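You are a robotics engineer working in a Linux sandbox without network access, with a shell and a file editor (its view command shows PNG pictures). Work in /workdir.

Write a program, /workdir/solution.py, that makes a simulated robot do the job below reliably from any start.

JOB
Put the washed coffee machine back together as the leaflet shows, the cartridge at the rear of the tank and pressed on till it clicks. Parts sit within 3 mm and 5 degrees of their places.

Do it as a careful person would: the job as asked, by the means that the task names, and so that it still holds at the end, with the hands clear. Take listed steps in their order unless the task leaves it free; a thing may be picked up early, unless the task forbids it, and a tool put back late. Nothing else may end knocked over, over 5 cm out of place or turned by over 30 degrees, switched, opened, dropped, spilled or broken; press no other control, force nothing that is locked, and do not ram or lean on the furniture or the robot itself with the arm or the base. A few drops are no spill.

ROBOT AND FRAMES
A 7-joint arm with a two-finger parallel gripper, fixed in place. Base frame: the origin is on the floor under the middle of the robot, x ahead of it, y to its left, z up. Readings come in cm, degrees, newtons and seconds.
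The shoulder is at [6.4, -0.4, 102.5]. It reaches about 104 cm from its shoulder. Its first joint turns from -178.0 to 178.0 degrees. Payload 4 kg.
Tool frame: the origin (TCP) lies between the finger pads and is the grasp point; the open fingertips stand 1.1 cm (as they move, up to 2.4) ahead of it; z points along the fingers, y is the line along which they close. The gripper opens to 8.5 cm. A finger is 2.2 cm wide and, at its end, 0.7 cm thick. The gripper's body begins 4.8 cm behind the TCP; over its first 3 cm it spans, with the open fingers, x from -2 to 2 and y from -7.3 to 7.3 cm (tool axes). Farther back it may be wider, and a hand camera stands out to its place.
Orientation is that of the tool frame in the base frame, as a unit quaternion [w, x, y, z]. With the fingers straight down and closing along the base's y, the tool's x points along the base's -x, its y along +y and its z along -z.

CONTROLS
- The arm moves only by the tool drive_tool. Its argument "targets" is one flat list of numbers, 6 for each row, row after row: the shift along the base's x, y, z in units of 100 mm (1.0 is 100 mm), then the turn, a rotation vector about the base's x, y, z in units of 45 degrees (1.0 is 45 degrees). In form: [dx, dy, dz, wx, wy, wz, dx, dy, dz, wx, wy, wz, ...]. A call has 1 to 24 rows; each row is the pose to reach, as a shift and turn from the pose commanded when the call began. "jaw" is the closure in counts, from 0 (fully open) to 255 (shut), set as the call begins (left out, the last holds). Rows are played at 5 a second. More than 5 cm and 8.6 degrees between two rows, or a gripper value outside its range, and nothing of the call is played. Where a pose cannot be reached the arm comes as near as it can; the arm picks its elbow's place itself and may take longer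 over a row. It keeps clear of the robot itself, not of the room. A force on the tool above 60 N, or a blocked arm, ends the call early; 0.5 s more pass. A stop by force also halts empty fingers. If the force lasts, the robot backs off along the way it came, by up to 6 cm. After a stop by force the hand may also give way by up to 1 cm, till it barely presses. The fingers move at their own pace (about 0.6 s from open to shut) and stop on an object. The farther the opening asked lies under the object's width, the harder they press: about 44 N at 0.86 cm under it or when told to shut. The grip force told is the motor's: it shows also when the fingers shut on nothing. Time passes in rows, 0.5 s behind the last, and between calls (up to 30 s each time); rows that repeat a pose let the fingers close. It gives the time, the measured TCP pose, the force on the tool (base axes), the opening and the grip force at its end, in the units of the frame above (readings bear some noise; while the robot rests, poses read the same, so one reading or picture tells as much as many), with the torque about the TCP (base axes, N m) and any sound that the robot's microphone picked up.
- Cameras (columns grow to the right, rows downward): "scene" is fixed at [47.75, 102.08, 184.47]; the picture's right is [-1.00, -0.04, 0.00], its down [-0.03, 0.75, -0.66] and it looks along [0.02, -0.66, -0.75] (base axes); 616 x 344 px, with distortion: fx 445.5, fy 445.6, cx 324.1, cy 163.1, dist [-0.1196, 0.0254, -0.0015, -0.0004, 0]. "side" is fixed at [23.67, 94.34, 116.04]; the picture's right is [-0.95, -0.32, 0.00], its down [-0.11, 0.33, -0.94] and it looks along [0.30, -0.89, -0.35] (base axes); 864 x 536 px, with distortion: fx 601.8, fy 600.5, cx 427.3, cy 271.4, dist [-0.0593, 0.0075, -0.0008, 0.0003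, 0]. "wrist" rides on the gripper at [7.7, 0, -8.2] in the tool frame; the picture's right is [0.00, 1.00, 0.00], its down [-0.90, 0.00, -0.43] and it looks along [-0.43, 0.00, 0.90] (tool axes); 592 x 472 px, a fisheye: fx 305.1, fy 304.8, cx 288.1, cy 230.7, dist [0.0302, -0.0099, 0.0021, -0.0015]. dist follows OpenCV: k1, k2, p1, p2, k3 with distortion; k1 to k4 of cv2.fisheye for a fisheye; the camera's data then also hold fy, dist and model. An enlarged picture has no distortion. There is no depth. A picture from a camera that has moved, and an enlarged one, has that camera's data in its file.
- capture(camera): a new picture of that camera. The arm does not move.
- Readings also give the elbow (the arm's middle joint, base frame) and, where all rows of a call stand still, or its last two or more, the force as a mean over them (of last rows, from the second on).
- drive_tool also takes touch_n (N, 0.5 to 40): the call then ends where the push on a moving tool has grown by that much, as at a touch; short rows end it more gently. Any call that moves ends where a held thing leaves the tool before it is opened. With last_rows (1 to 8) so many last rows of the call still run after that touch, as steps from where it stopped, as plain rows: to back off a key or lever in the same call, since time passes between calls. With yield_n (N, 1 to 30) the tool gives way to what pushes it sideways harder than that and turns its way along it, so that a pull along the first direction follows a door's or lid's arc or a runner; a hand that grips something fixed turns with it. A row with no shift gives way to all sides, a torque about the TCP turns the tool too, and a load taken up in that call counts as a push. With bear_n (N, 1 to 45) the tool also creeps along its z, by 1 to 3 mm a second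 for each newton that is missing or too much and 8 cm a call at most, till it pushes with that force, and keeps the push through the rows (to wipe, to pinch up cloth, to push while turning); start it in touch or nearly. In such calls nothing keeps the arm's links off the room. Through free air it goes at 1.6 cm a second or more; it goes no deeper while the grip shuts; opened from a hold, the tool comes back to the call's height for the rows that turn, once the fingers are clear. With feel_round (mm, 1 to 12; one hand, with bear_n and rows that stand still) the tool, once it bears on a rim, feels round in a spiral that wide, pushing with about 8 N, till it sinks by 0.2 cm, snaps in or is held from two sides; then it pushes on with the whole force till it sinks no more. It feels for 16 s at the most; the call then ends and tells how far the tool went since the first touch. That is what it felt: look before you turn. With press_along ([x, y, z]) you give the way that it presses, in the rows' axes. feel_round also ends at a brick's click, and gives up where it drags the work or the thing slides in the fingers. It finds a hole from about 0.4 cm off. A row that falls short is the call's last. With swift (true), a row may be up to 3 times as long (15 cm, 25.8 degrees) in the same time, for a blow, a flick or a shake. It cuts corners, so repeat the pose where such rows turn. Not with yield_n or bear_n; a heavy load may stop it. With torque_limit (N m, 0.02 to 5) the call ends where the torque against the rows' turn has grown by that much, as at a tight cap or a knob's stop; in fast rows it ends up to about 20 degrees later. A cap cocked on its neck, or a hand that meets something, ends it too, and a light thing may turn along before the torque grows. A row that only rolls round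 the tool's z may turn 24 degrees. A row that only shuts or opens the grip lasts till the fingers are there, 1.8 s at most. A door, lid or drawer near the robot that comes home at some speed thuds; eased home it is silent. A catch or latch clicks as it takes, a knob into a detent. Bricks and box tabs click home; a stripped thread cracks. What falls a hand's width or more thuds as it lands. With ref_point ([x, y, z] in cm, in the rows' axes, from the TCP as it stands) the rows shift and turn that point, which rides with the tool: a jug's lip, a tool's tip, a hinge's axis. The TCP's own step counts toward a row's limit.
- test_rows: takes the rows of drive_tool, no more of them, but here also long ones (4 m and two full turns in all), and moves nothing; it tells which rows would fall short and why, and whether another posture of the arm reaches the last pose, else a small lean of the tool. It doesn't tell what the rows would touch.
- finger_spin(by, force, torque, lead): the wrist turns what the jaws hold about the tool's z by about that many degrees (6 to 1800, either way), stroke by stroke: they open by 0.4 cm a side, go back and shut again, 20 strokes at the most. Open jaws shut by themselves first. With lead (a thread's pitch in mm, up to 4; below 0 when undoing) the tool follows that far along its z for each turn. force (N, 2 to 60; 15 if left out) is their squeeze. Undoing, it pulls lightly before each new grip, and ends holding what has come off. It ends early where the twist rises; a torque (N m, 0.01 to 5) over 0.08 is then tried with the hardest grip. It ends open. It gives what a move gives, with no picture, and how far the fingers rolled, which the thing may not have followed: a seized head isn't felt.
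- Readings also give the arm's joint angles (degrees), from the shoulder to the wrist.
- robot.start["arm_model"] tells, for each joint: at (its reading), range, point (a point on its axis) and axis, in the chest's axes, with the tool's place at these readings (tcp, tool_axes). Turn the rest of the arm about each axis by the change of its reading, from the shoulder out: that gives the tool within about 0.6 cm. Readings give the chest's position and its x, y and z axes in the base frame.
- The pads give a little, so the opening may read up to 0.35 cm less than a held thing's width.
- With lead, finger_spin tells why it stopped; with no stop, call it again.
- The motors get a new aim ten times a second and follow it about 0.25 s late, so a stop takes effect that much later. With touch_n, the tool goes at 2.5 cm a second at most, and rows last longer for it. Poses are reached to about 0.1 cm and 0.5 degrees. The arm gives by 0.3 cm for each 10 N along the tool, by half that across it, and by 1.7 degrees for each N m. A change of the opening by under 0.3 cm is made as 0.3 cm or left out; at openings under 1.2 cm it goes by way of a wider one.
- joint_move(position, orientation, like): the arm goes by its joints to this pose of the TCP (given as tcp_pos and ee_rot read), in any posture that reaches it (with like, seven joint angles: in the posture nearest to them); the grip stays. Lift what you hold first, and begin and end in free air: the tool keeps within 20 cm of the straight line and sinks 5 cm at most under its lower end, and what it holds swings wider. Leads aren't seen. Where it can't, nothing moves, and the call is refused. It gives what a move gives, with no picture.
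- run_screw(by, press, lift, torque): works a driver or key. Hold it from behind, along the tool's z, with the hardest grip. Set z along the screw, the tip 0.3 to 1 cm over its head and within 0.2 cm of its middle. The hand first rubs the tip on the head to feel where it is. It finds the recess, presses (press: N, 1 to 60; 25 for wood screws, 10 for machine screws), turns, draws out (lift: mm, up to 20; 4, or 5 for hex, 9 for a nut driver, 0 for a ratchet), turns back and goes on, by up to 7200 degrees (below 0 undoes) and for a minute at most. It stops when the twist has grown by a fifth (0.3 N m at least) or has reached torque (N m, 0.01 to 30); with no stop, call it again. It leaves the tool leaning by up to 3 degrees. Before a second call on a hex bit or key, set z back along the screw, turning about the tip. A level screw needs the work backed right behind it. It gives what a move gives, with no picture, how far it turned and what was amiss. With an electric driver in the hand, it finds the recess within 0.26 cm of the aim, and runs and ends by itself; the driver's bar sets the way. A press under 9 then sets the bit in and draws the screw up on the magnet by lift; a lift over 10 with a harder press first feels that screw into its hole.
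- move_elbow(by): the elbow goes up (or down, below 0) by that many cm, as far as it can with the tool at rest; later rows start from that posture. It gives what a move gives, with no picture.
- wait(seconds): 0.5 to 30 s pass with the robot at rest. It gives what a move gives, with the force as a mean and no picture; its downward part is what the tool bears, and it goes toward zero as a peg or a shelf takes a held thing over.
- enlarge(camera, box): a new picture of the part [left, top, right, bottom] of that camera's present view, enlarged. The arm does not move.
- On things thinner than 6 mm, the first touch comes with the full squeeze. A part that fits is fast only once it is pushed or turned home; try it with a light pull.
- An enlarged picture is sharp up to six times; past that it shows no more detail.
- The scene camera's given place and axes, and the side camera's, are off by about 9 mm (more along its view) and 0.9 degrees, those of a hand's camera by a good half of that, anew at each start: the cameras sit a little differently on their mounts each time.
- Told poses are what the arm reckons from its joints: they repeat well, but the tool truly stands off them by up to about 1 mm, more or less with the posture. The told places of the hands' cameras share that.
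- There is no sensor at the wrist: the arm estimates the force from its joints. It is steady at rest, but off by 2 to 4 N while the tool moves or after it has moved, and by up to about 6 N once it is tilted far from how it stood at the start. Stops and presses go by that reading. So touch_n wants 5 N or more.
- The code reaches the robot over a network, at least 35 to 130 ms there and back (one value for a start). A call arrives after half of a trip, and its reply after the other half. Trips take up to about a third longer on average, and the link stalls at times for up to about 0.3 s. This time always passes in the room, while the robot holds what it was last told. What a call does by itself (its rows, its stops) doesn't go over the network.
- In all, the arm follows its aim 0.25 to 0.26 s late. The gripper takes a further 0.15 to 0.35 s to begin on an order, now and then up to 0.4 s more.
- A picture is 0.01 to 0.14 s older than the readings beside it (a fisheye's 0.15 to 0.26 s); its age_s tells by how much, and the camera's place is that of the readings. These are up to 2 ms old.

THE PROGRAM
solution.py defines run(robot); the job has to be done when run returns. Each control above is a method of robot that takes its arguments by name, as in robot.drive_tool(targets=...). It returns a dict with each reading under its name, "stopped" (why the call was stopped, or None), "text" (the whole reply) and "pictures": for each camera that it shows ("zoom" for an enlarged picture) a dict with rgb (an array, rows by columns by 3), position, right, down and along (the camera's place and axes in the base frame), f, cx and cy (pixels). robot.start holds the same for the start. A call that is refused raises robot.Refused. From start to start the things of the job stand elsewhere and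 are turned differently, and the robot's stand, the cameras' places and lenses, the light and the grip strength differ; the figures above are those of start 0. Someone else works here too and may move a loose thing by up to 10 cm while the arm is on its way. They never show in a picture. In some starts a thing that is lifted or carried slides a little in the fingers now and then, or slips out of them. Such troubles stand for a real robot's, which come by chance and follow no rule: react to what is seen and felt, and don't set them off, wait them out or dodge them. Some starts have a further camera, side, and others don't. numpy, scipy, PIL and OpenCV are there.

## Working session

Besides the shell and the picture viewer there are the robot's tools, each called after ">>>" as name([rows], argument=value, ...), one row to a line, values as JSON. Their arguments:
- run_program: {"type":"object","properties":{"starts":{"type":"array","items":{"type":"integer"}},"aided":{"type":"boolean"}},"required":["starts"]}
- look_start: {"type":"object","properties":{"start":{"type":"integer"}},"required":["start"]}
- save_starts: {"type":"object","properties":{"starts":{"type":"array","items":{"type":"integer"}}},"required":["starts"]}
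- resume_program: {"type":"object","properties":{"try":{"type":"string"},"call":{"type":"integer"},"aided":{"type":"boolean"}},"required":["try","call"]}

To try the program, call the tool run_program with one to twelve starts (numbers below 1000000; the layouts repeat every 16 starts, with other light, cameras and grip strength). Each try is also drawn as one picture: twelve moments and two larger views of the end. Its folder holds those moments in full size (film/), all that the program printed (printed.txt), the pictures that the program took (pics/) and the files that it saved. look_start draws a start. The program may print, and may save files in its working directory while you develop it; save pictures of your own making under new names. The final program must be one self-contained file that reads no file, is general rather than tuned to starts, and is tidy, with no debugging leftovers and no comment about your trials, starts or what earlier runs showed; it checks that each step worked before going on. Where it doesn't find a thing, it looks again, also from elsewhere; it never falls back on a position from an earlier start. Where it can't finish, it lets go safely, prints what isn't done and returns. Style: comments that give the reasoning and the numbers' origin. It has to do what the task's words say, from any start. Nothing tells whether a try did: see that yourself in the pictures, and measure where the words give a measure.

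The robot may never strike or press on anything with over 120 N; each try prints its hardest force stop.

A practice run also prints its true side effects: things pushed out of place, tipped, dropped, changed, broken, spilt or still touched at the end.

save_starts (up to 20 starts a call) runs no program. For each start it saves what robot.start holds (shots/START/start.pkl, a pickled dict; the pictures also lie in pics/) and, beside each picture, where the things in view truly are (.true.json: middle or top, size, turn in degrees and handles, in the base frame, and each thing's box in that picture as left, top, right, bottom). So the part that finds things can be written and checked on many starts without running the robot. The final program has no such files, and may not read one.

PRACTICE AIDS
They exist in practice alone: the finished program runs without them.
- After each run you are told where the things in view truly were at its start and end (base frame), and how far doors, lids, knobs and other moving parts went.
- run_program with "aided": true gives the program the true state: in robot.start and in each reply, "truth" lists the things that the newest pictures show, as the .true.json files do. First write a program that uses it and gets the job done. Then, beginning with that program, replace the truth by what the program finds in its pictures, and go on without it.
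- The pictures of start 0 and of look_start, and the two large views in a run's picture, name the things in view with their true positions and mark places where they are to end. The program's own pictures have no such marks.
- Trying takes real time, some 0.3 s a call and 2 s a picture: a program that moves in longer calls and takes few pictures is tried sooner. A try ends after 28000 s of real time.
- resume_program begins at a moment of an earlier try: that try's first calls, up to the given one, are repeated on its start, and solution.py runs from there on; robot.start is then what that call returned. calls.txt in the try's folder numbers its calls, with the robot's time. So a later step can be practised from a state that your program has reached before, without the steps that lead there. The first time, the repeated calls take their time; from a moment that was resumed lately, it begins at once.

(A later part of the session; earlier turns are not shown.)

```bash
cd /workdir && cat src/d_arm.py src/e_scene.py
```

```text
from c_vision import *


# ----------------------------------------------------------------------------------------
# The arm.
# ----------------------------------------------------------------------------------------
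class Trouble(Exception):
    """A step didn't go as it should; the message says what was seen or felt."""


class Missing(Trouble):
    """A thing can't be found, so that trying again is of no use."""


# Shoulder to elbow, elbow to wrist and wrist to TCP, from the robot's arm model.
UPPER_ARM, FOREARM, HAND = 42.08, 31.43, 30.95
# The wrist is kept 0.9 cm short of the stretched arm and 2 cm short of the folded one.
FARTHEST, NEAREST = 72.6, 26.5
# A row may take 5 cm and 8.6 degrees; a call 24 rows.
ROW_CM, ROW_DEGREES, ROWS = 4.0, 7.0, 24
FINGERS_DOWN = turn(X, 180)


def line(a, b, count=20):
    """Poses along the straight way from a to b."""
    spin = rotvec(b @ inv(a))
    return np.array([shift(a[:3, 3] + u * (b - a)[:3, 3]) @ twist(np.r_[0, 0, 0, u * spin]) @ shift(-a[:3, 3]) @ a
                     for u in np.linspace(0, 1, count)])


def paced(way, pace=ROW_CM):
    """Rows along a way of closely spaced poses. It starts and ends with a half step, so that
    corners aren't cut and a held part isn't jerked."""
    turns = Rotation.from_matrix(way[:, :3, :3])
    lengths = np.maximum(np.linalg.norm(np.diff(way[:, :3, 3], axis=0), axis=1) / pace,
                         np.degrees((turns[1:] * turns[:-1].inv()).magnitude()) / ROW_DEGREES) + 1e-6
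    gone = np.r_[0, np.cumsum(lengths)]
    count = int(np.ceil(gone[-1]))
    marks = np.r_[(np.arange(count) + 0.5) / count, 1] * gone[-1]
    rows = np.tile(np.eye(4), (len(marks), 1, 1))
    rows[:, :3, :3] = Slerp(gone, turns)(marks).as_matrix()
    rows[:, :3, 3] = np.column_stack([np.interp(marks, gone, way[:, k, 3]) for k in range(3)])
    return rows


def elbow_up(wrist):
    """For wrist points, from the shoulder: the elbow, the forearm's direction and the elbow's axis."""
    span = np.linalg.norm(wrist, axis=-1, keepdims=True)
    out = wrist / span
    side = unit(np.cross(Z, out))
    ahead = (UPPER_ARM ** 2 - FOREARM ** 2 + span ** 2) / (2 * span)
    elbow = ahead * out + np.sqrt(np.maximum(UPPER_ARM ** 2 - ahead ** 2, 0)) * np.cross(out, side)
    return elbow, unit(wrist - elbow), side


class Arm:
    """Moves the robot and keeps its latest readings."""

    def __init__(self, robot):
        self.robot = robot
        model, self.chest = robot.start['arm_model'], np.array(robot.start['chest position'])
        self.joints = list(zip(self.chest + model['point'], unit(model['axis']), model['at']))
        self.first_pose = frame(self.chest + model['tcp'], *model['tool_axes'])
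        self.shoulder = self.chest + [*model['point'][0][:2], model['point'][1][2]]
        self.clicks = 0
        self.note(robot.start)

    def note(self, reply):
        w, x, y, z = reply['ee_rot']
        self.pose = frame(reply['tcp_pos'], *Rotation.from_quat([x, y, z, w]).as_matrix().T)
        self.opening = float(np.clip(reply['gripper_width'], 0, FULL_OPENING))
        self.force = np.array(reply.get('mean force', reply['contact_force']), float)
        self.angles, self.stopped = np.array(reply['joint angles']), reply['stopped']
        self.clicks += any(word in str(reply.get('heard')) for word in ('snap', 'click'))

    # ------------------------------------------------------------------ reach
    def wrist(self, poses):
        return poses[..., :3, 3] - HAND * poses[..., :3, 2] - self.shoulder

    def posture(self, poses, like=0.0):
        """Tool poses as the arm has them with its elbow up: the wrist's bearing, radius and height
        from the shoulder, and its roll, bend and spin (the last three joints). The arm's limits
        are plain bounds on these, so it can follow any straight line between two postures. Of
        the wrist's two ways to bend, it is the one whose roll is nearer to `like`."""
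        x, z, wrist = poses[..., :3, 0], poses[..., :3, 2], self.wrist(poses)
        _, fore, side = elbow_up(wrist)
        hinge = unit(np.cross(fore, z))
        usual = side * np.cos(np.radians(like)) + np.cross(side, fore) * np.sin(np.radians(like))
        hinge = hinge * np.where(np.sum(hinge * usual, -1, keepdims=True) < 0, -1, 1)

        def angle(a, b, c):
            return np.degrees(np.arctan2(np.sum(a * b, -1), np.sum(a * c, -1)))

        return np.stack([angle(wrist, Y, X), np.linalg.norm(wrist[..., :2], axis=-1), wrist[..., 2],
                         angle(hinge, np.cross(side, fore), side), angle(z, np.cross(hinge, fore), fore),
                         angle(x, hinge, np.cross(z, hinge))], -1)

    def pose_of(self, posture):
        bearing, radius, height, roll, bend, spin = posture
        wrist = radius * radial(bearing) + height * Z
        _, fore, side = elbow_up(wrist)
        hinge = apply(turn(fore, -roll), side)
        z = apply(turn(hinge, bend), fore)
        x = apply(turn(z, -spin), np.cross(z, hinge))
        return frame(self.shoulder + wrist + HAND * z, x, np.cross(z, x), z)

    def angles_for(self, pose, like=0.0):
        """The joint angles of a pose's posture."""
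        bearing, _, _, roll, bend, spin = self.posture(pose, like)
        elbow, fore, _ = elbow_up(self.wrist(pose))
        return np.array([bearing, heading((elbow[2], elbow @ radial(bearing))), 0, angle_between(elbow, fore), roll, bend, spin])

    def forward(self, angles):
        """The tool's poses for rows of joint angles."""
        poses = np.eye(4)
        for (point, axis, at), column in zip(self.joints, angles.T):
            poses = poses @ shift(point) @ np.array([turn(axis, angle - at) for angle in column]) @ shift(-point)
        return poses @ self.first_pose

    def strain(self, poses):
        """What each tool pose costs the arm: 0 if it is easy, infinite if it is out of reach. The
        limits leave room, as the arm moves its elbow and that changes the wrist's angles."""
        _, radius, height, roll, bend, spin = np.moveaxis(self.posture(poses), -1, 0)
        span = np.hypot(radius, height)
        out = np.linalg.norm(poses[..., :2, 3] - self.shoulder[:2], axis=-1)
        cost = 0
        for value, easy, limit in ((span, 67, FARTHEST), (span, 34, NEAREST), (bend, 100, 114), (bend, -25, -90),
                                   (np.abs(bend), 28, 14), (np.abs(roll), 50, 115), (np.abs(spin), 100, 155),
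                                   (out, 28, 20), (radius, 28, 20)):
            share = np.maximum((value - easy) / (limit - easy), 0)
            cost = cost + np.where(share > 1, np.inf, 1.5 * share ** 2)
        return cost

    def rise(self, pose, by):
        """A way up from a pose. It draws in as far as the wrist needs to reach, and leans out where
        the wrist would bend too far. Where it would come straight, at which the arm swings its
        elbow round, the wrist is kept as it is; the hand then swings up by half as much again."""
        if by <= 0:
            return pose[None]
        first = self.posture(pose)
        for stiff in (False, True):
            way = []
            for height in np.linspace(0, by / 1.5 if stiff else by, 8)[1:]:
                up = shift(0, 0, height) @ pose
                _, radius, level = self.posture(up)[:3]
                limits = np.sqrt(np.maximum(np.array([NEAREST + 1, FARTHEST - 0.2]) ** 2 - level ** 2, 20 ** 2))
                inward = self.wrist(up) * [1, 1, 0] * (np.clip(radius, *limits) / radius - 1)
                way.append(np.minimum(self.posture(shift(inward) @ up, first[3]), [999, 999, 999, 999, 114, 999]))
            way = np.array(way)
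            if stiff:
                way[:, 3:] = first[3:]
            if (np.min(way[:, 4] * np.sign(first[4])) > min(abs(first[4]), 24) - 1
                    and np.abs(way[:, 3] - first[3]).max() < 45 and np.abs(way[:, 5]).max() < 160):
                break
        return np.array([pose] + [self.pose_of(posture) for posture in way])

    # ------------------------------------------------------------------ moves
    def drive(self, **arguments):
        try:
            self.note(self.robot.drive_tool(**arguments))
        except self.robot.Refused as refusal:
            raise Trouble(f'a move was refused: {refusal}')

    def play(self, poses, **options):
        """Drives through the poses; tells whether it got to the last. Each call's rows count from
        the measured pose, which takes out what the arm sags under a load."""
        poses = list(poses)
        while poses:
            rows = np.array([np.r_[pose[:3, 3] - self.pose[:3, 3], rotvec(pose @ inv(self.pose))]
                             for pose in poses[:ROWS]])
            # Far round, rotation vectors lie farther apart than the turns they stand for.
            too_far = np.linalg.norm(np.diff(rows[:, 3:], axis=0), axis=1) > 8.3
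            count = 1 + np.argmax(too_far) if too_far.any() else len(rows)
            targets = (rows[:count] / np.repeat([10, 45], 3)).ravel().tolist()
            self.drive(targets=targets, **options)
            miss = inv(poses[count - 1]) @ self.pose
            if self.stopped or np.linalg.norm(miss[:3, 3]) > 0.8 or np.linalg.norm(rotvec(miss)) > 1.3:
                return False
            poses = poses[count:]
        return True

    def glide(self, pose, pace=2.0, **options):
        """Goes straight to a pose nearby and comes to rest there."""
        return self.play([*paced(line(self.pose, pose, 2), pace), pose], **options)

    def open_to(self, opening):
        """Sets the fingers and stands still till they are there (1.4 s, with their delay)."""
        jaw = int(round(255 * np.clip(1 - opening / FULL_OPENING, 0, 1)))
        self.drive(targets=[0.0] * 6 * 5, jaw=jaw)

    def bear(self, force, **options):
        """Presses straight down with that force for 1.6 s."""
        self.drive(targets=[0.0] * 6 * 8, bear_n=force, press_along=[0, 0, -1], **options)

    def swing(self, angles, pose):
        """Goes by the joints, through rows of angles, to the pose that they end at. This is what
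        keeps the elbow up. Each move stays so near its chord that it needs no detour."""
        way = self.forward(angles)
        ends = way[[0, -1], :3, 3]
        aside = np.linalg.norm(way[:, :3, 3] - np.linspace(*ends, len(way)), axis=1).max()
        bent = np.abs(angles - np.linspace(*angles[[0, -1]], len(way))).max() > 2
        if len(way) > 4 and (bent or aside > 14 or way[:, 2, 3].min() < ends[:, 2].min() - 3):
            half = len(way) // 2
            return self.swing(angles[:half + 1], way[half]) and self.swing(angles[half:], pose)
        try:
            self.note(self.robot.joint_move(position=pose[:3, 3].tolist(), like=angles[-1].tolist(),
                                            orientation=np.roll(Rotation.from_matrix(pose[:3, :3]).as_quat(), 1).tolist()))
        except self.robot.Refused:
            return self.play(paced(np.array([self.pose, *way[1:-1], pose])))
        return not self.stopped
from d_arm import *


# ----------------------------------------------------------------------------------------
# Where things are, and ways between them.
# ----------------------------------------------------------------------------------------
def placed(poses, balls):
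    """Balls given in a frame, for each of that frame's poses."""
    centres = balls[..., :3] @ np.swapaxes(poses[..., :3, :3], -1, -2) + poses[..., None, :3, 3]
    return np.concatenate([centres, np.broadcast_to(balls[..., 3:], (*centres.shape[:-1], 1))], -1)


def gaps_to(model, pose, balls, most):
    """How far each ball is from a thing; no more is told than `most`."""
    gaps = np.full(balls.shape[:-1], float(most))
    local = apply(inv(pose), balls[..., :3])
    outside = np.abs(local - model.middle) - model.half
    near = np.maximum(np.maximum(outside[..., 0], outside[..., 1]), outside[..., 2]) - balls[..., 3] < most
    gaps[near] = np.minimum(model.distance(local[near]) - balls[..., 3][near], most)
    return gaps


class Scene:
    """The table and the poses of the things on it. A part in the hand is not among them.
    `bases` tells for parts in the machine or the block which of the two they are in.
    `failed` holds tool poses at which something went wrong."""

    def __init__(self, table):
        self.table, self.poses, self.bases, self.failed = table, {}, {}, []

    @property
    def height(self):
        return self.table[2, 3]

    def group(self, name):
        """A thing and the parts that are in it."""
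        return [name] + [part for part, base in self.bases.items() if base == name]

    def bodies(self, names=None, without=()):
        return [(PARTS[name].model, self.poses[name]) for name in (self.poses if names is None else names)
                if name not in without]

    def move(self, name, motion):
        for part in self.group(name):
            self.poses[part] = motion @ self.poses[part]

    def remove(self, name):
        self.bases.pop(name, None)
        return self.poses.pop(name, None)

    def safe_height(self, balls):
        """How high each ball has to pass, given that a thing may have been moved by 10 cm since it
        was seen: over the loose parts (12 cm), and near the machine over that too. Until the
        leaflet is found, that (26 cm) may stand anywhere."""
        safe = np.full(balls.shape[:-1], self.height + (13 if 'leaflet' in self.poses else 29))
        if 'machine' in self.poses:
            top = max(apply(pose, model.points)[:, 2].max() for model, pose in self.bodies(self.group('machine')))
            outside = np.abs(apply(inv(self.poses['machine']), balls[..., :3])) - PARTS['machine'].model.half
            near = np.linalg.norm(np.maximum(outside[..., :2], 0), axis=-1) < 10 + balls[..., 3]
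            safe[near] = np.maximum(safe[near], top + 1)
        return safe

    def clearance(self, balls, without=(), most=3.0, table_spare=0.0):
        """The least gap of each set of balls to the table, the room and the things. Walls and a
        counter stand just past the table's ends and back."""
        if not balls.size:
            return np.zeros(balls.shape[:-2])
        x, y, z = np.moveaxis(apply(inv(self.table), balls[..., :3]), -1, 0)
        room = np.minimum(TABLE_HALF[0] - np.abs(x), TABLE_HALF[1] - y) - balls[..., 3]
        gaps = np.minimum(room, (z - balls[..., 3]) * (1 + table_spare))
        flat = balls.reshape(-1, 4)
        low, high = (flat[:, :3] - flat[:, 3:]).min(0), (flat[:, :3] + flat[:, 3:]).max(0)
        for model, pose in self.bodies(without=without):
            middle = apply(pose, model.middle)
            if np.linalg.norm(middle - np.clip(middle, low, high)) < model.reach + most:
                gaps = np.minimum(gaps, gaps_to(model, pose, balls, most))
        return np.minimum(gaps.min(-1), most)


def shunning(poses, failed):
    """An added cost for tool poses within 2 cm and 15 degrees of ones that led to trouble."""
    return sum(2.0 * ((np.linalg.norm(poses[:, :3, 3] - pose[:3, 3], axis=1) < 2)
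                      & (np.sum(poses[:, :3, :3] * pose[:3, :3], (1, 2)) > 1 + 2 * np.cos(np.radians(15))))
               for pose in failed)


def arm_balls(arm, poses, balls):
    """The hand's balls at each pose, and the forearm's, which may pass low over the machine."""
    wrist = arm.wrist(poses)[..., None, :]
    forearm = arm.shoulder + wrist + np.array([[0.2], [0.4], [0.6]]) * (elbow_up(wrist)[0] - wrist)
    forearm = np.concatenate([forearm, np.full((*forearm.shape[:-1], 1), 5.0)], -1)
    return np.concatenate([placed(poses, balls), forearm], -2)


def route(arm, scene, goal, hands, may_rise=True):
    """A way up, joint angles that swing over, and a way down to a pose. `hands` are the hand's
    balls as its fingers move, which they do before it goes down. It is the lowest route that keeps
    2.5 cm from everything, or as near to that as its ends allow, and that over a distance stays
    above the scene's safe height. None if none is free."""
    ends, held = np.array([arm.pose, goal]), [hands[0], hands[0], np.concatenate(hands), hands[-1]]
    lowest = [np.min(placed(pose, balls) @ [0, 0, 1, -1]) for pose, balls in zip(ends, held[1:])]
    lowest[0] = lowest[0] if may_rise else np.inf
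    near = np.linalg.norm((goal - arm.pose)[:2, 3]) < 6 and np.linalg.norm(rotvec(goal @ inv(arm.pose))) < 30
    heights, best = [0] * bool(near) + list(scene.height + np.arange(14.5, 52, 3)), (-np.inf, None)
    for detour, height in itertools.product((False, True), heights):
        up, down = (arm.rise(pose, height - low if height - low > 0.7 else 0) for pose, low in zip(ends, lowest))
        first = arm.angles if len(up) == 1 else arm.angles_for(up[-1], arm.angles[4])
        last = arm.angles_for(down[-1], arm.posture(goal)[3])
        between = (first + last) / 2
        if detour:
            # A hand that swings out too far near an end of the table does that over its middle.
            between[0] = heading(scene.table[:3, 3] - arm.shoulder)
        angles = np.concatenate([np.linspace(first, between, 21), np.linspace(between, last, 21)[1:]])
        legs = [np.concatenate([leg[:1], paced(leg, 2.0)]) if len(leg) > 1 else leg
                for leg in (up, arm.forward(angles), down[-1:], down[::-1])]
        around = [arm_balls(arm, leg, balls) for leg, balls in zip(legs, held)]
        gaps = np.concatenate([scene.clearance(leg) for leg in around])
        gone = np.linalg.norm(np.concatenate(legs)[:, None, :3, 3] - ends[:, :3, 3], axis=-1)
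        spare = np.min(gaps - np.minimum(2.5, np.min(gaps[[0, -1]] + 0.1 * gone, 1)))
        if not near:
            spare -= 0.1 * max(0, *[np.max(scene.safe_height(leg) - leg @ [0, 0, 1, -1]) for leg in around[1:3]])
        if gaps.min() > min(0.3, gaps[0], gaps[-1]) - 0.1 and spare - 0.5 * detour > best[0] + 0.02:
            best = (spare - 0.5 * detour, (up, angles, down[::-1]))
        if best[0] > -0.15 - 0.5 * detour:
            break
    return best[1]


@functools.lru_cache(maxsize=None)
def sight_frames():
    """Frames whose z looks down at the origin, up to 50 degrees off the vertical, rolled all round."""
    return np.array([turn(radial(side), slant) @ turn(Z, roll) @ FINGERS_DOWN
                     for slant in range(0, 51, 10) for side in range(0, 360 if slant else 1, 30)
                     for roll in range(0, 360, 20)])


def viewpoints(arm, scene, camera, target, distance, balls):
    """Tool poses that put the target 14 degrees above the middle of the wrist picture, clear of
    the fingers, with their costs and their lines of sight."""
    sights = sight_frames()
    poses = shift(target) @ sights @ shift(0, 0, -distance) @ turn(X, -14) @ inv(camera.on_tool)
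    cost = arm.strain(poses) + np.abs(arm.posture(poses)[:, 5]) / 200 + shunning(poses, scene.failed)
    fit_for_it = np.isfinite(cost)
    poses, cost, sights = poses[fit_for_it], cost[fit_for_it], sights[fit_for_it]
    clear = scene.clearance(arm_balls(arm, poses, balls), most=4) >= 4
    return poses[clear], cost[clear], sights[clear, :3, 2]
```

```bash
cd /workdir && cat src/f_plan.py
```

```text
from e_scene import *


# ----------------------------------------------------------------------------------------
# Choosing grips. A part has to be held in a way that suits both where it lies and where it is
# to go. Where there is none, it is set down on the way and taken again.
# ----------------------------------------------------------------------------------------
# The open fingers stand this far off each side of a part: three times the camera's usual error.
# Where room is short, as in the machine, less has to do.
GAP, TIGHT_GAP = 0.5, 0.3
# The hand comes in along its fingers from this far, where the camera sees past their tips.
APPROACH = 6.0
# How far the fingertips pass a site, how far it is off the pads' middle line, and the cost of that.
BITES = [(2.0, 0, 0), (1.3, 0, 0.1), (0.8, 0, 0.3), (0.5, 0, 0.7),
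         (0.8, 0.5, 0.7), (0.8, -0.5, 0.7), (0.45, 0.6, 1.3), (0.45, -0.6, 1.3), (0.35, 0.8, 2.0), (0.35, -0.8, 2.0)]
# Setting a part down and taking it again costs as much as a poor grip.
REGRIP = 3.0


def opened(width, gap=GAP):
    return min(round(width + 2 * gap, 1), FULL_OPENING)


def hands(openings):
    """The hand's balls for each of these openings."""
    return np.array([hand_balls(round(float(opening), 1)) for opening in openings])


@functools.lru_cache(maxsize=None)
def grips(name):
    """All the ways to hold a part: tool poses in its frame, their widths and their costs."""
    part, found = PARTS[name], []
    for site in part.sites:
        z = unit(np.cross(site.across, np.cross(-Z if abs(site.across[2]) < 0.9 else X, site.across)))
        poses, costs = zip(*[(frame(site.point, np.cross(y, z), y, z) @ turn(Y, lean)
                              @ shift(side, 0, bite - fingertip(site.width)), site.cost + cost)
                             for y in (site.across, -site.across) for lean in range(0, 360, 10)
                             for bite, side, cost in BITES])
        poses, costs = np.array(poses), np.array(costs)
        # Nothing but the pads may touch the part, neither on the way in nor while they shut.
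        for opening, back in [(site.width + 0.4, 0)] + [(opened(site.width), back) for back in (0, 1.5, 3, APPROACH)]:
            balls = placed(poses @ shift(0, 0, -back), hand_balls(round(opening, 1)))
            free = gaps_to(part.model, np.eye(4), balls, 0.3).min(-1) > (0.25 if back else 0.1)
            poses, costs = poses[free], costs[free]
        found.append((poses, np.full(len(poses), site.width), costs))
    return [np.concatenate(column) for column in zip(*found)]


class Station:
    """A place for a part, in its `base` or on the table; it comes in straight down by `depth`.
    `cost` holds what each grip (a column) costs there in each way that the hand may stand (a
    row). At first that is only the strain on the arm; `check` adds the nearness of other things."""

    def __init__(self, planner, pose, base=None, depth=0.0):
        self.planner, self.pose, self.base, self.depth = planner, pose, base, depth
        self.approach, self.gap = (APPROACH / 2, TIGHT_GAP) if base == 'machine' else (APPROACH, planner.gap)
        falls = np.arange(0, planner.part.fall + 0.1, 0.5) if base else [0]
        self.ways = [(shift(0, 0, fall) @ pose @ likeness, roll, fall)
                     for likeness in planner.part.likenesses() for roll in planner.rolls for fall in falls]
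        self.seated = np.array([fall == 0 for _, _, fall in self.ways])
        tools = np.array([self.tool(way, slice(None)) for way in range(len(self.ways))])
        _, _, up = np.moveaxis(tools[..., 2, :3], -1, 0)
        tips = tools[..., 2, 3] + up * fingertip(planner.widths) - 1.1 * np.abs(tools[..., 2, 0])
        likely = (up < 0.1) & (tips > planner.scene.height + 0.1)
        tools, arm = tools[likely], planner.arm
        self.cost = np.full(likely.shape, np.inf, np.float32)
        # An upright hand sees and feels best.
        self.cost[likely] = (np.max([arm.strain(poses) for poses in (tools, *self.ends(tools))], 0)
                             + (angle_between(tools[:, :3, 2], -Z) / 60) ** 2 + shunning(tools, planner.scene.failed))
        self.cost += np.array([[(roll / 6) ** 2 + 0.7 * fall] for _, roll, fall in self.ways])
        self.checked = ~np.isfinite(self.cost).any(0)

    def tool(self, way, grip):
        pose, roll, _ = self.ways[way]
        return pose @ self.planner.grips[grip] @ shift(0, 0, 1.5) @ turn(X, roll) @ shift(0, 0, -1.5)

    def ends(self, tools):
        """Where the hand is, clear of the station, without the part and with it."""
        return tools @ shift(0, 0, -self.approach), shift(0, 0, self.depth + 1.2) @ tools

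    def check(self, chosen):
        planner = self.planner
        ways, columns = np.nonzero(np.isfinite(self.cost[:, chosen]))
        columns = chosen[columns]
        tools = np.array([self.tool(way, grip) for way, grip in zip(ways, columns)])
        shut, wide = hands(planner.widths[columns]), hands(opened(w, self.gap) for w in planner.widths[columns])
        back, above = self.ends(tools)
        gaps = np.full(len(tools), 1.5)
        for poses, balls in ((tools, wide), (tools, shut), (tools @ shift(0, 0, -2), wide), (back, wide),
                             (shift(0, 0, self.depth / 2) @ tools, shut), (above, shut)):
            free = gaps > 0.2
            # The table is flat and its height is known well, so the hand may go nearer to it.
            gaps[free] = np.minimum(gaps[free], planner.scene.clearance(
                arm_balls(planner.arm, poses[free], balls[free]), [planner.name], 1.5, table_spare=0.6))
        self.cost[ways, columns] += np.where(gaps > 0.2, 2 * (1 - gaps / 1.5) ** 2, np.inf)
        self.checked[chosen] = True


class Planner:
    """Finds the cheapest way to get a part to its seat, from where it lies or, with `held` (the
    tool's pose in its frame, and the width), from the hand."""

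    def __init__(self, arm, scene, name, held=None):
        self.arm, self.scene, self.name, self.part, self.held = arm, scene, name, PARTS[name], held
        self.grips, self.widths, self.costs = grips(name)
        self.block = scene.poses.get('block')
        if held:
            self.grips, self.widths, self.costs = (
                np.concatenate([[own], rest]) for own, rest in zip((*held, 0), grips(name)))

    def next_step(self, seat, to_seat=True):
        """The station that the hand goes to next, the part's pose and the tool's there, and the
        grip's width. Without `to_seat` a held part is set down in any case."""
        # Rolling the hand about its x gains reach, but the part has to tip as it is taken or let go.
        for self.gap, self.rolls in ((GAP, [0]), (TIGHT_GAP, [0, -2, 2]), (GAP, [0, -4, 4, -8, 8, -14, 14])):
            start = None if self.held else self.present()
            goal = Station(self, seat, 'machine', self.part.depth)
            best = self.cheapest(start, goal, []) if to_seat else (np.inf, None)
            if best[0] > 2.5 * REGRIP:
                best = min(best, self.cheapest(start, goal, self.stopovers(), to_seat), key=lambda plan: plan[0])
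            if np.isfinite(best[0]):
                self.total, self.path = best
                station, grip = self.path[0]
                way = np.where(station.seated | bool(self.held), station.cost[:, grip], np.inf).argmin()
                return station, station.ways[way][0], station.tool(way, grip), self.widths[grip], self.grips[grip]
        raise Trouble(f'no grip gets the {self.name} to its place')

    def present(self):
        base = self.scene.bases.get(self.name)
        return Station(self, self.scene.poses[self.name], base, {'machine': self.part.depth, 'block': BLOCK_DEPTH}.get(base, 0))

    def stopovers(self):
        """Free places on the table in easy reach, and the holes in the block that suit the part."""
        scene, part = self.scene, self.part
        x, y = np.meshgrid(np.arange(-46, 47, 2.0), np.arange(-28, 15, 2.0))
        spots = apply(scene.table, np.column_stack([x.ravel(), y.ravel(), np.ones(x.size)]))
        radius = np.linalg.norm(spots[:, :2] - self.arm.shoulder[:2], axis=1)
        room = np.full(len(spots), 14.0)
        for model, pose in scene.bodies(without=[self.name]):
            room = np.minimum(room, gaps_to(model, pose, np.column_stack([spots, 0 * radius]), 14))
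        merit = np.where(room > np.linalg.norm(part.model.half[:2]) + 2.5, room - np.abs(radius - 50) / 3, -np.inf)
        stations = []
        for _ in range(4):
            if not np.isfinite(merit.max()):
                break
            spot = spots[merit.argmax()] - Z
            for rest in part.rests[:part.steady]:
                turns = part.turns if abs(rest[2, 2]) > 0.99 else 1
                if room[merit.argmax()] > np.abs(apply(rest, part.model.points)[:, :2]).max() + 2.5:
                    stations += [Station(self, shift(spot) @ turn(Z, yaw) @ rest)
                                 for yaw in (np.arange(0, 360 / turns, 45) if turns else [0])]
            merit[np.linalg.norm(spots - spot, axis=1) < 12] = -np.inf
        if self.name in BLOCK_HOLES and 'block' in scene.poses:
            stations += [Station(self, scene.poses['block'] @ BLOCK_HOLES[self.name] @ turn(Z, yaw), 'block', BLOCK_DEPTH)
                         for yaw in (range(0, 360, 30) if part.turns else [0])]
        return stations

    def cheapest(self, start, goal, stopovers, to_seat=True):
        """The cost and the (station, grip) steps of the best plan with up to two stopovers. Plans
        are made on what is known, and what they rely on is then checked, till one holds."""
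        stations = [goal, *stopovers] + [start] * (not self.held)
        first = np.where(np.arange(len(self.grips)) == 0, 0, np.inf)

        def rows(station):
            # Unchecked grips are expected to cost a little more, or all would be checked in turn.
            return np.array([station.cost.min(0), station.cost[station.seated].min(0)]) + 0.7 * ~station.checked

        put, take = table = np.stack([rows(station) for station in stations], 1)
        between = slice(1, 1 + len(stopovers))
        while True:
            # onward[n][s, g]: the cost from bringing the part to station s in grip g, with n stopovers left.
            onward = []
            left = np.r_[0, np.full(len(stopovers), np.inf)]
            for _ in range(3):
                onward.append(put[:len(left)] + self.costs + left[:, None])
                left[1:] = REGRIP + (take[between] + onward[-1].min(0)).min(1)
            if not to_seat:
                onward[-1][0] = np.inf
            path, through = [], []
            here, taking = start, (first if self.held else take[-1])
            total = np.min(taking + onward[-1].min(0))
            if not np.isfinite(total):
                return np.inf, None
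            for ahead in onward[::-1]:
                costs = taking + ahead
                index, grip = np.unravel_index(costs.argmin(), costs.shape)
                for station in filter(None, (here, stations[index])):
                    path.append((station, grip))
                    through.append(costs[index])
                here, taking = stations[index], take[index]
                if here is goal:
                    break
            if all(station.checked[grip] for station, grip in path):
                return total, path
            for (station, grip), costs in zip(path, through):
                if not station.checked[grip]:
                    order = np.argsort(costs)
                    station.check(order[~station.checked[order] & np.isfinite(costs[order])][:16])
                    table[:, stations.index(station)] = rows(station)
```

```bash
cd /workdir && cat src/g_look.py
```

```text
from f_plan import *


# ----------------------------------------------------------------------------------------
# Looking about.
# ----------------------------------------------------------------------------------------
# A thing that is there shows its colour on half its surface or more.
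COLOURED = 0.4
# A push that has grown by this much (N) on the way down means that something is in the way.
BUMP = 12.0


def upright(model, pose):
    """A level frame under a body's middle, to turn it about."""
    return shift(*apply(pose, model.middle)[:2], apply(pose, model.points)[:, 2].min())


def offset(model, a, b, turns=1):
    """How far apart two poses of a model are: its middle (cm) and its turn (degrees)."""
    angle = np.linalg.norm(rotvec(a @ inv(b))) if turns else angle_between(a[:3, 2], b[:3, 2])
    return np.linalg.norm(apply(a, model.middle) - apply(b, model.middle)), angle


class Lookout:
    """Carries the hand about, and keeps the scene true to what the wrist camera shows."""

    def __init__(self, robot):
        self.arm = Arm(robot)
        pictures = robot.start['pictures']
        self.scene = Scene(find_table([pictures['scene'], pictures['wrist']], self.arm.pose[:3, 3]))
        self.camera = Camera(robot, self.arm.pose, self.scene.table)
        # The part in the hand, the tool's pose in its frame, and the width it is held by.
        self.held, self.grip, self.width = None, None, None
        # Things that have to be looked for, each with the point where it was last.
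        self.lost = {}
        # For each part, its poses in the frames of the holders that it may have slipped into.
        self.holders = {name: {} for name in PARTS}
        # The parts whose ends have been told apart, and whether the hand has met something.
        self.ends_told, self.bumped = set(), False

    # ------------------------------------------------------------------ getting about
    def balls(self, opening=None):
        balls = hand_balls(round(opening or self.arm.opening, 1))
        if self.held:
            points = apply(inv(self.grip), PARTS[self.held].model.surface(200)[0])
            balls = np.concatenate([balls, np.column_stack([points, np.full(len(points), 0.1)])])
        return balls

    def in_hand(self):
        return [(PARTS[self.held].model, self.arm.pose @ inv(self.grip))] if self.held else []

    def feel_held(self):
        """Notices by the fingers' opening that the part has slipped out."""
        if self.held and self.arm.opening < max(self.width - 0.6, 0.08):
            (model, pose), name = self.in_hand()[0], self.held
            self.held, self.lost[name] = None, apply(pose, model.middle)
            raise Trouble(f'the {name} has slipped out of the fingers')

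    def travel(self, goal, opening=None, watch=()):
        """Goes up, over and, by feel, down to a pose. Before it goes down it sets the fingers and
        checks that the things in `watch` are still in their places."""
        arm, may_rise = self.arm, True
        hands = [self.balls(width) for width in (np.linspace(arm.opening, opening, 4) if opening else [None])]
        # The arm picks its elbow's place as it rises, so the swing is worked out again up there.
        for rises_left in range(4, -1, -1):
            way = route(arm, self.scene, goal, hands, may_rise and rises_left)
            if way is None:
                self.scene.failed.append(goal)
                arm.glide(shift(0, 0, 2) @ arm.pose if self.held else arm.pose @ shift(0, 0, -2), touch_n=BUMP)
                raise Trouble('there is no free way for the arm')
            up, angles, down = way
            may_rise = arm.play(paced(up)) if len(up) > 1 else arm.swing(angles, down[0])
            self.feel_held()
            if arm.stopped or not (may_rise or len(up) > 1):
                raise self.bump(goal, f'the arm was stopped on its way: {arm.stopped or "out of reach"}')
            if len(up) == 1:
                break
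        if opening:
            arm.open_to(opening)
            if arm.opening > opening + 0.4:
                arm.open_to(arm.opening + 1)
                raise self.bump(goal, 'there is something between the fingers')
        if watch:
            self.confirm(watch)
        if not arm.play([*paced(down), goal] if len(down) > 1 else [goal], touch_n=BUMP):
            self.feel_held()
            arm.glide(shift(0, 0, 2) @ arm.pose)
            raise self.bump(goal, 'the hand met something on its way down')
        self.feel_held()

    def bump(self, goal, message):
        """The trouble of a hand that didn't get to its goal. Things near it are then in doubt."""
        self.scene.failed.append(goal)
        self.bumped = True
        for name, pose in self.scene.poses.items():
            if name not in self.scene.bases and np.linalg.norm((pose - self.arm.pose)[:2, 3]) < 25:
                self.lose(name)
        return Trouble(message)

    def view(self, middle, radius):
        return self.camera.view(self.arm.pose, self.arm.opening, middle, radius)

    def look_from(self, target, distance, radius, cost):
        """A view of a target from the best place at that distance; `cost` rates poses and lines of sight."""
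        opening = None if self.held else FULL_OPENING
        for distance in distance + np.arange(0, 25, 6):
            poses, strain, sights = viewpoints(self.arm, self.scene, self.camera, target, distance, self.balls(opening))
            around = placed(poses, self.balls(opening))
            low = np.max(self.scene.safe_height(around) - around @ [0, 0, 1, -1], -1, initial=0)
            if len(poses):
                best = np.argmin(strain + cost(poses, sights) + low)
                self.travel(poses[best], opening if self.arm.opening < 8 else None)
                return self.view(target, radius)
        raise Trouble('there is no place to look from')

    def look_down(self, target, distance, radius):
        return self.look_from(target, distance, radius, lambda poses, sights: angle_between(sights, -Z) / 20)

    def look_round(self, target, distance, radius, count):
        """Views from sides, and with turns of the hand, that differ as much as they can."""
        views = []

        def sameness(poses, sights):
            cost = angle_between(sights, -Z) / 40
            if views:
                sides = np.min([angle_between(sights, target - view.pose[:3, 3]) for view in views], 0)
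                turns = np.min([angle_between(poses[:, :3, 1], view.tool[:3, 1]) for view in views], 0)
                cost = cost - 2.5 * (np.minimum(sides / 40, 1) + np.minimum(turns / 70, 1))
            return cost

        for _ in range(count):
            views.append(self.look_from(target, distance, radius, sameness))
        return views

    def sweep(self, depth=-9):
        """Five views along the table, that far behind its middle line, and one towards its back."""
        table = self.scene.table
        start = np.sign(apply(inv(table), self.arm.pose[:3, 3])[0] or 1)
        shots = [((start * x, depth, 0), 54, 28, -Z) for x in (44, 22, 0, -22, -44)] + [((5, 15, 8), 62, 45, (0, 0.6, -0.8))]
        return [self.look_from(apply(table, target), distance, radius, lambda poses, sights: (
            angle_between(sights, table[:3, :3] @ way) / 12 + angle_between(poses[:, :3, 1], table[:3, 0]) / 40))
            for target, distance, radius, way in shots]

    # ------------------------------------------------------------------ finding things
    def guess(self, name, pose=None, loose=1.0):
        """A thing, with what is in it, as it may have moved on the table or in its holder."""
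        scene, model = self.scene, PARTS[name].model
        known = scene.poses.get(name, pose)
        pose = known if pose is None else pose
        bodies = [(model, pose)] + [(body, pose @ inv(known) @ place) for body, place in scene.bodies(scene.group(name)[1:])]
        if scene.bases.get(name) == 'block':
            return Guess(bodies, [0.2, 0.2, 0.02, 4, 4, 20 * bool(PARTS[name].turns)], shift(apply(pose, 1.4 * Z)))
        if name in scene.bases:
            return Guess(bodies, [0.3, 0.3, 0.3, 3, 3, 5 * bool(PARTS[name].turns)], upright(model, pose))
        # The scoop may lie with its bowl on the block's foot, 0.4 cm up.
        tilt = [0.25, 3, 3] if name == 'scoop' else [0, 0, 0]
        return Guess(bodies, [loose, loose, *tilt, min(8, 50 / model.reach) * loose], upright(model, pose))

    def others(self, name):
        """The bodies that may hide a thing."""
        groups = [part for thing in (name, *self.lost) for part in self.scene.group(thing)]
        return self.scene.bodies(without=groups) + self.in_hand()

    def proof(self, views, guess, others):
        """How much speaks for a fitted guess: 0 unless a view has most of it, and its edges and
        colour are there; else the more, the more of its edges are."""
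        model, pose = guess.bodies[0]
        points = apply(pose, model.surface(60)[0])
        if (guess.support < SURE or max(view.shows(points).mean() for view in views) < 0.6
                or colour_support(views, guess.bodies[0], others + guess.bodies[1:]) < COLOURED):
            return 0
        return (guess.support - SEEN) * np.sqrt(guess.count)

    def find(self, name, views, around, radius, rests):
        """Searches the views for a thing on the table, and enters it in the scene if it is there."""
        scene, part, others = self.scene, PARTS[name], self.others(name)
        model, tried, most, best = part.model, [], 0, None
        for rough in search(views, part, rests, around, radius, scene.table):
            points = apply(rough, model.surface(60)[0])
            if any(np.less(offset(model, rough, other, part.turns), (1.2, 15)).all() for other in tried) or any(
                    np.mean(body.distance(apply(inv(place), points)) < 0) > 0.2 for body, place in others):
                continue
            # The block's ends differ only by what stands in it.
            for pose in rough @ (part.likenesses() if scene.group(name)[1:] else np.eye(4)[None]):
                guess = self.guess(name, pose)
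                # A fit that is half way there is given more steps.
                for _ in range(3):
                    before = guess.support
                    fit(views, [guess], others, max(0.9, model.reach / 18))
                    if not max(0.33, before + 0.03) < guess.support < 0.7:
                        break
                proof = self.proof(views, guess, others)
                if proof > most:
                    most, best = proof, guess.pose
            tried += [rough, guess.pose]
            if len(tried) >= (8 if most else 24):
                break
        if most:
            scene.move(name, best @ inv(scene.poses.setdefault(name, best)))
            self.lost.pop(name, None)
            self.ends_told.discard(name)
        return bool(most)

    def find_in_holder(self, name, views):
        """Checks whether a part is in a place that it was taken from or was being put into."""
        scene = self.scene
        for base, place in self.holders[name].items():
            scene.poses[name], scene.bases[name] = scene.poses[base] @ place, base
            others = self.others(name)
            guess = refine(views, self.guess(name), others, 0.5)
            if self.proof(views, guess, others):
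                scene.poses[name] = guess.pose
                del self.lost[name]
                return True
            scene.remove(name)
        return False

    def tell_ends(self, name):
        """Looks at the mark of a part whose ends are much alike, and turns its pose round if need be:
        the tank's white spigot is lighter than its floor, the outlet's nozzle redder than its socket."""
        model, pose = self.scene.bodies([name])[0]
        channel, clear = {'white': (0, 0.15), 'red': (1, 0.1)}[PARTS[name].mark]
        points, face = model.surface(4000)
        marked = np.flatnonzero(model.colours[face] == PARTS[name].mark)
        points, face = points[marked], face[marked]
        flip = shift(model.middle) @ turn(Z, 180) @ shift(-model.middle)
        middle, distance, eyes = apply(pose, model.middle), 28, []

        def visible(eye, pose):
            local = apply(inv(pose), eye)
            seen = (model.normals[face] @ unit(local - points.mean(0)) > 0.2) & ~model.hides(local, points)
            for body, place in self.others(name):
                seen &= ~body.hides(apply(inv(place), eye), apply(inv(place) @ pose, points))
            return seen

        def hidden(poses, sights):
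            ways, index = np.unique(np.round(sights, 2), axis=0, return_inverse=True)
            counts = np.array([min(visible(middle - distance * way, pose @ end).sum() for end in (np.eye(4), flip))
                               for way in ways])
            again = sum(angle_between(sights, middle - eye) < 15 for eye in eyes)
            return 6 * (1 - counts / max(counts.max(), 1))[index] + 3 * again

        for _ in range(3):
            view = self.look_from(middle, distance, model.reach + 2, hidden)
            eyes.append(view.pose[:3, 3])
            self.refit(name, [view])
            tones_seen = []
            for end in (self.scene.poses[name], self.scene.poses[name] @ flip):
                spots = apply(end, points[visible(eyes[-1], end)])
                spots = spots[view.shows(spots)]
                tones_seen.append(sample(view.tone, view.pixels(spots)[None])[0, :, channel].mean() if len(spots) else np.nan)
            if abs(tones_seen[0] - tones_seen[1]) > clear:
                self.scene.poses[name] = self.scene.poses[name] @ (flip if tones_seen[0] < tones_seen[1] else np.eye(4))
                self.ends_told.add(name)
                return
        raise Trouble(f"the ends of the {name} can't be told apart")

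    def refit(self, name, views, spread=0.6):
        """Corrects a thing's pose by these views; tells how far it was off (cm)."""
        guess, before = refine(views, self.guess(name, loose=0.5), self.others(name), spread), self.scene.poses[name]
        if guess.support < SEEN:
            self.lose(name)
            raise Trouble(f'the {name} is not where it was')
        self.scene.move(name, guess.motion)
        far, angle = offset(PARTS[name].model, before, guess.pose, PARTS[name].turns)
        return far + np.radians(angle) * PARTS[name].model.reach

    def lose(self, name):
        """Marks a thing as lost, and for a part in a holder that one too."""
        scene = self.scene
        for thing in filter(None, (scene.bases.get(name), name)):
            self.lost[thing] = apply(scene.poses[thing], PARTS[thing].model.middle)

    def confirm(self, names):
        """Checks, from where the hand is, those of these things that it has well in view."""
        for name in dict.fromkeys(self.scene.bases.get(name, name) for name in names):
            model, pose = self.scene.bodies([name])[0]
            middle = apply(pose, model.middle)
            local = apply(inv(self.arm.pose @ self.camera.on_tool), middle)
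            if angle_between(local, Z) < 40 and self.refit(name, [self.view(middle, model.reach + 3)], 0.8) > 1.2:
                raise Trouble(f'the {name} has been moved')

    def survey(self):
        """Finds all the things, and with them how the camera sits on its mount."""
        scene, middle = self.scene, self.scene.table[:3, 3]
        scene.poses, scene.bases, self.lost = {}, {}, {}
        views = self.sweep()
        for name in ('leaflet', 'machine'):
            if not self.find(name, views, middle, 70, PARTS[name].rests[:1]):
                self.lost[name] = middle
        self.find_lost()
        close = self.calibrate()
        # The pipe and the tube dry in the block, and are looked for as one with it.
        scene.poses.update(block=np.eye(4), pipe=BLOCK_HOLES['pipe'], tube=BLOCK_HOLES['tube'])
        scene.bases.update(pipe='block', tube='block')
        for name in ['block'] + [name for name in ORDER if name not in scene.bases]:
            if not self.find(name, views, middle, 70, PARTS[name].rests[:1]):
                self.lost[name] = middle
        # All the things together, seen from near and far, give the mount more exactly still.
        names = [name for name in scene.poses if name not in (*scene.bases, *self.lost)]
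        guesses = [self.guess(name, loose=0.5) for name in names]
        fit(views + close, guesses, [], 0.25, calibrate=True)
        for name, guess in zip(names, guesses):
            scene.move(name, guess.motion)
        scene.table[2, 3] = scene.poses['machine'][2, 3]
        edges = Guess([(TABLE_TOP, scene.table)], [2, 2, 0, 0, 0, 2], scene.table)
        fit(views, [edges], scene.bodies(), 2.0)
        if edges.support > SEEN:
            scene.table[:] = edges.pose

    def calibrate(self):
        """Fits the camera's mount to five views of the machine, and returns these."""
        scene = self.scene
        for _ in range(3):
            views = self.look_round(apply(scene.poses['machine'], 8 * Z), 36, 17, 5)
            guess = Guess(scene.bodies(['machine']), [1, 1, 0, 0, 0, 3], scene.poses['machine'])
            fit(views, [guess], [], 0.8, calibrate=True)
            # Had it been moved in between, no one pose would suit nearly all of its edges.
            if guess.support > 0.7:
                scene.table[2, 3] = guess.pose[2, 3]
                scene.poses['machine'] = guess.pose
                return views
            self.camera.mount = np.eye(4)
            self.lost['machine'] = guess.pose[:3, 3]
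            self.find_lost()
        raise Trouble("the machine's pictures don't agree with each other")

    def find_lost(self):
        """Looks for each lost thing round its last place, from two sides, then all over the table."""
        scene = self.scene
        while self.lost:
            name, around = next(iter(self.lost.items()))
            if name in scene.bases:
                around, base = scene.poses[name][:3, 3], scene.bases[name]
                self.holders[name][base] = inv(scene.poses[base]) @ scene.remove(name)
            around, rests = np.r_[around[:2], scene.height], PARTS[name].rests
            views = [self.look_down(around, 38 + PARTS[name].model.reach, 16 + PARTS[name].model.reach)]
            if self.find_in_holder(name, views) or self.find(name, views, around, 14, rests):
                continue
            views = self.look_round(around, 44, 24, 2)
            if self.find_in_holder(name, views) or self.find(name, views, around, 20, rests):
                continue
            if not any(self.find(name, self.sweep(depth), scene.table[:3, 3], 70, rests) for depth in (-14, 6)):
                del self.lost[name]
                scene.remove(name)
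                if name != 'leaflet':
                    raise Missing(f'the {name} is nowhere to be seen')
```

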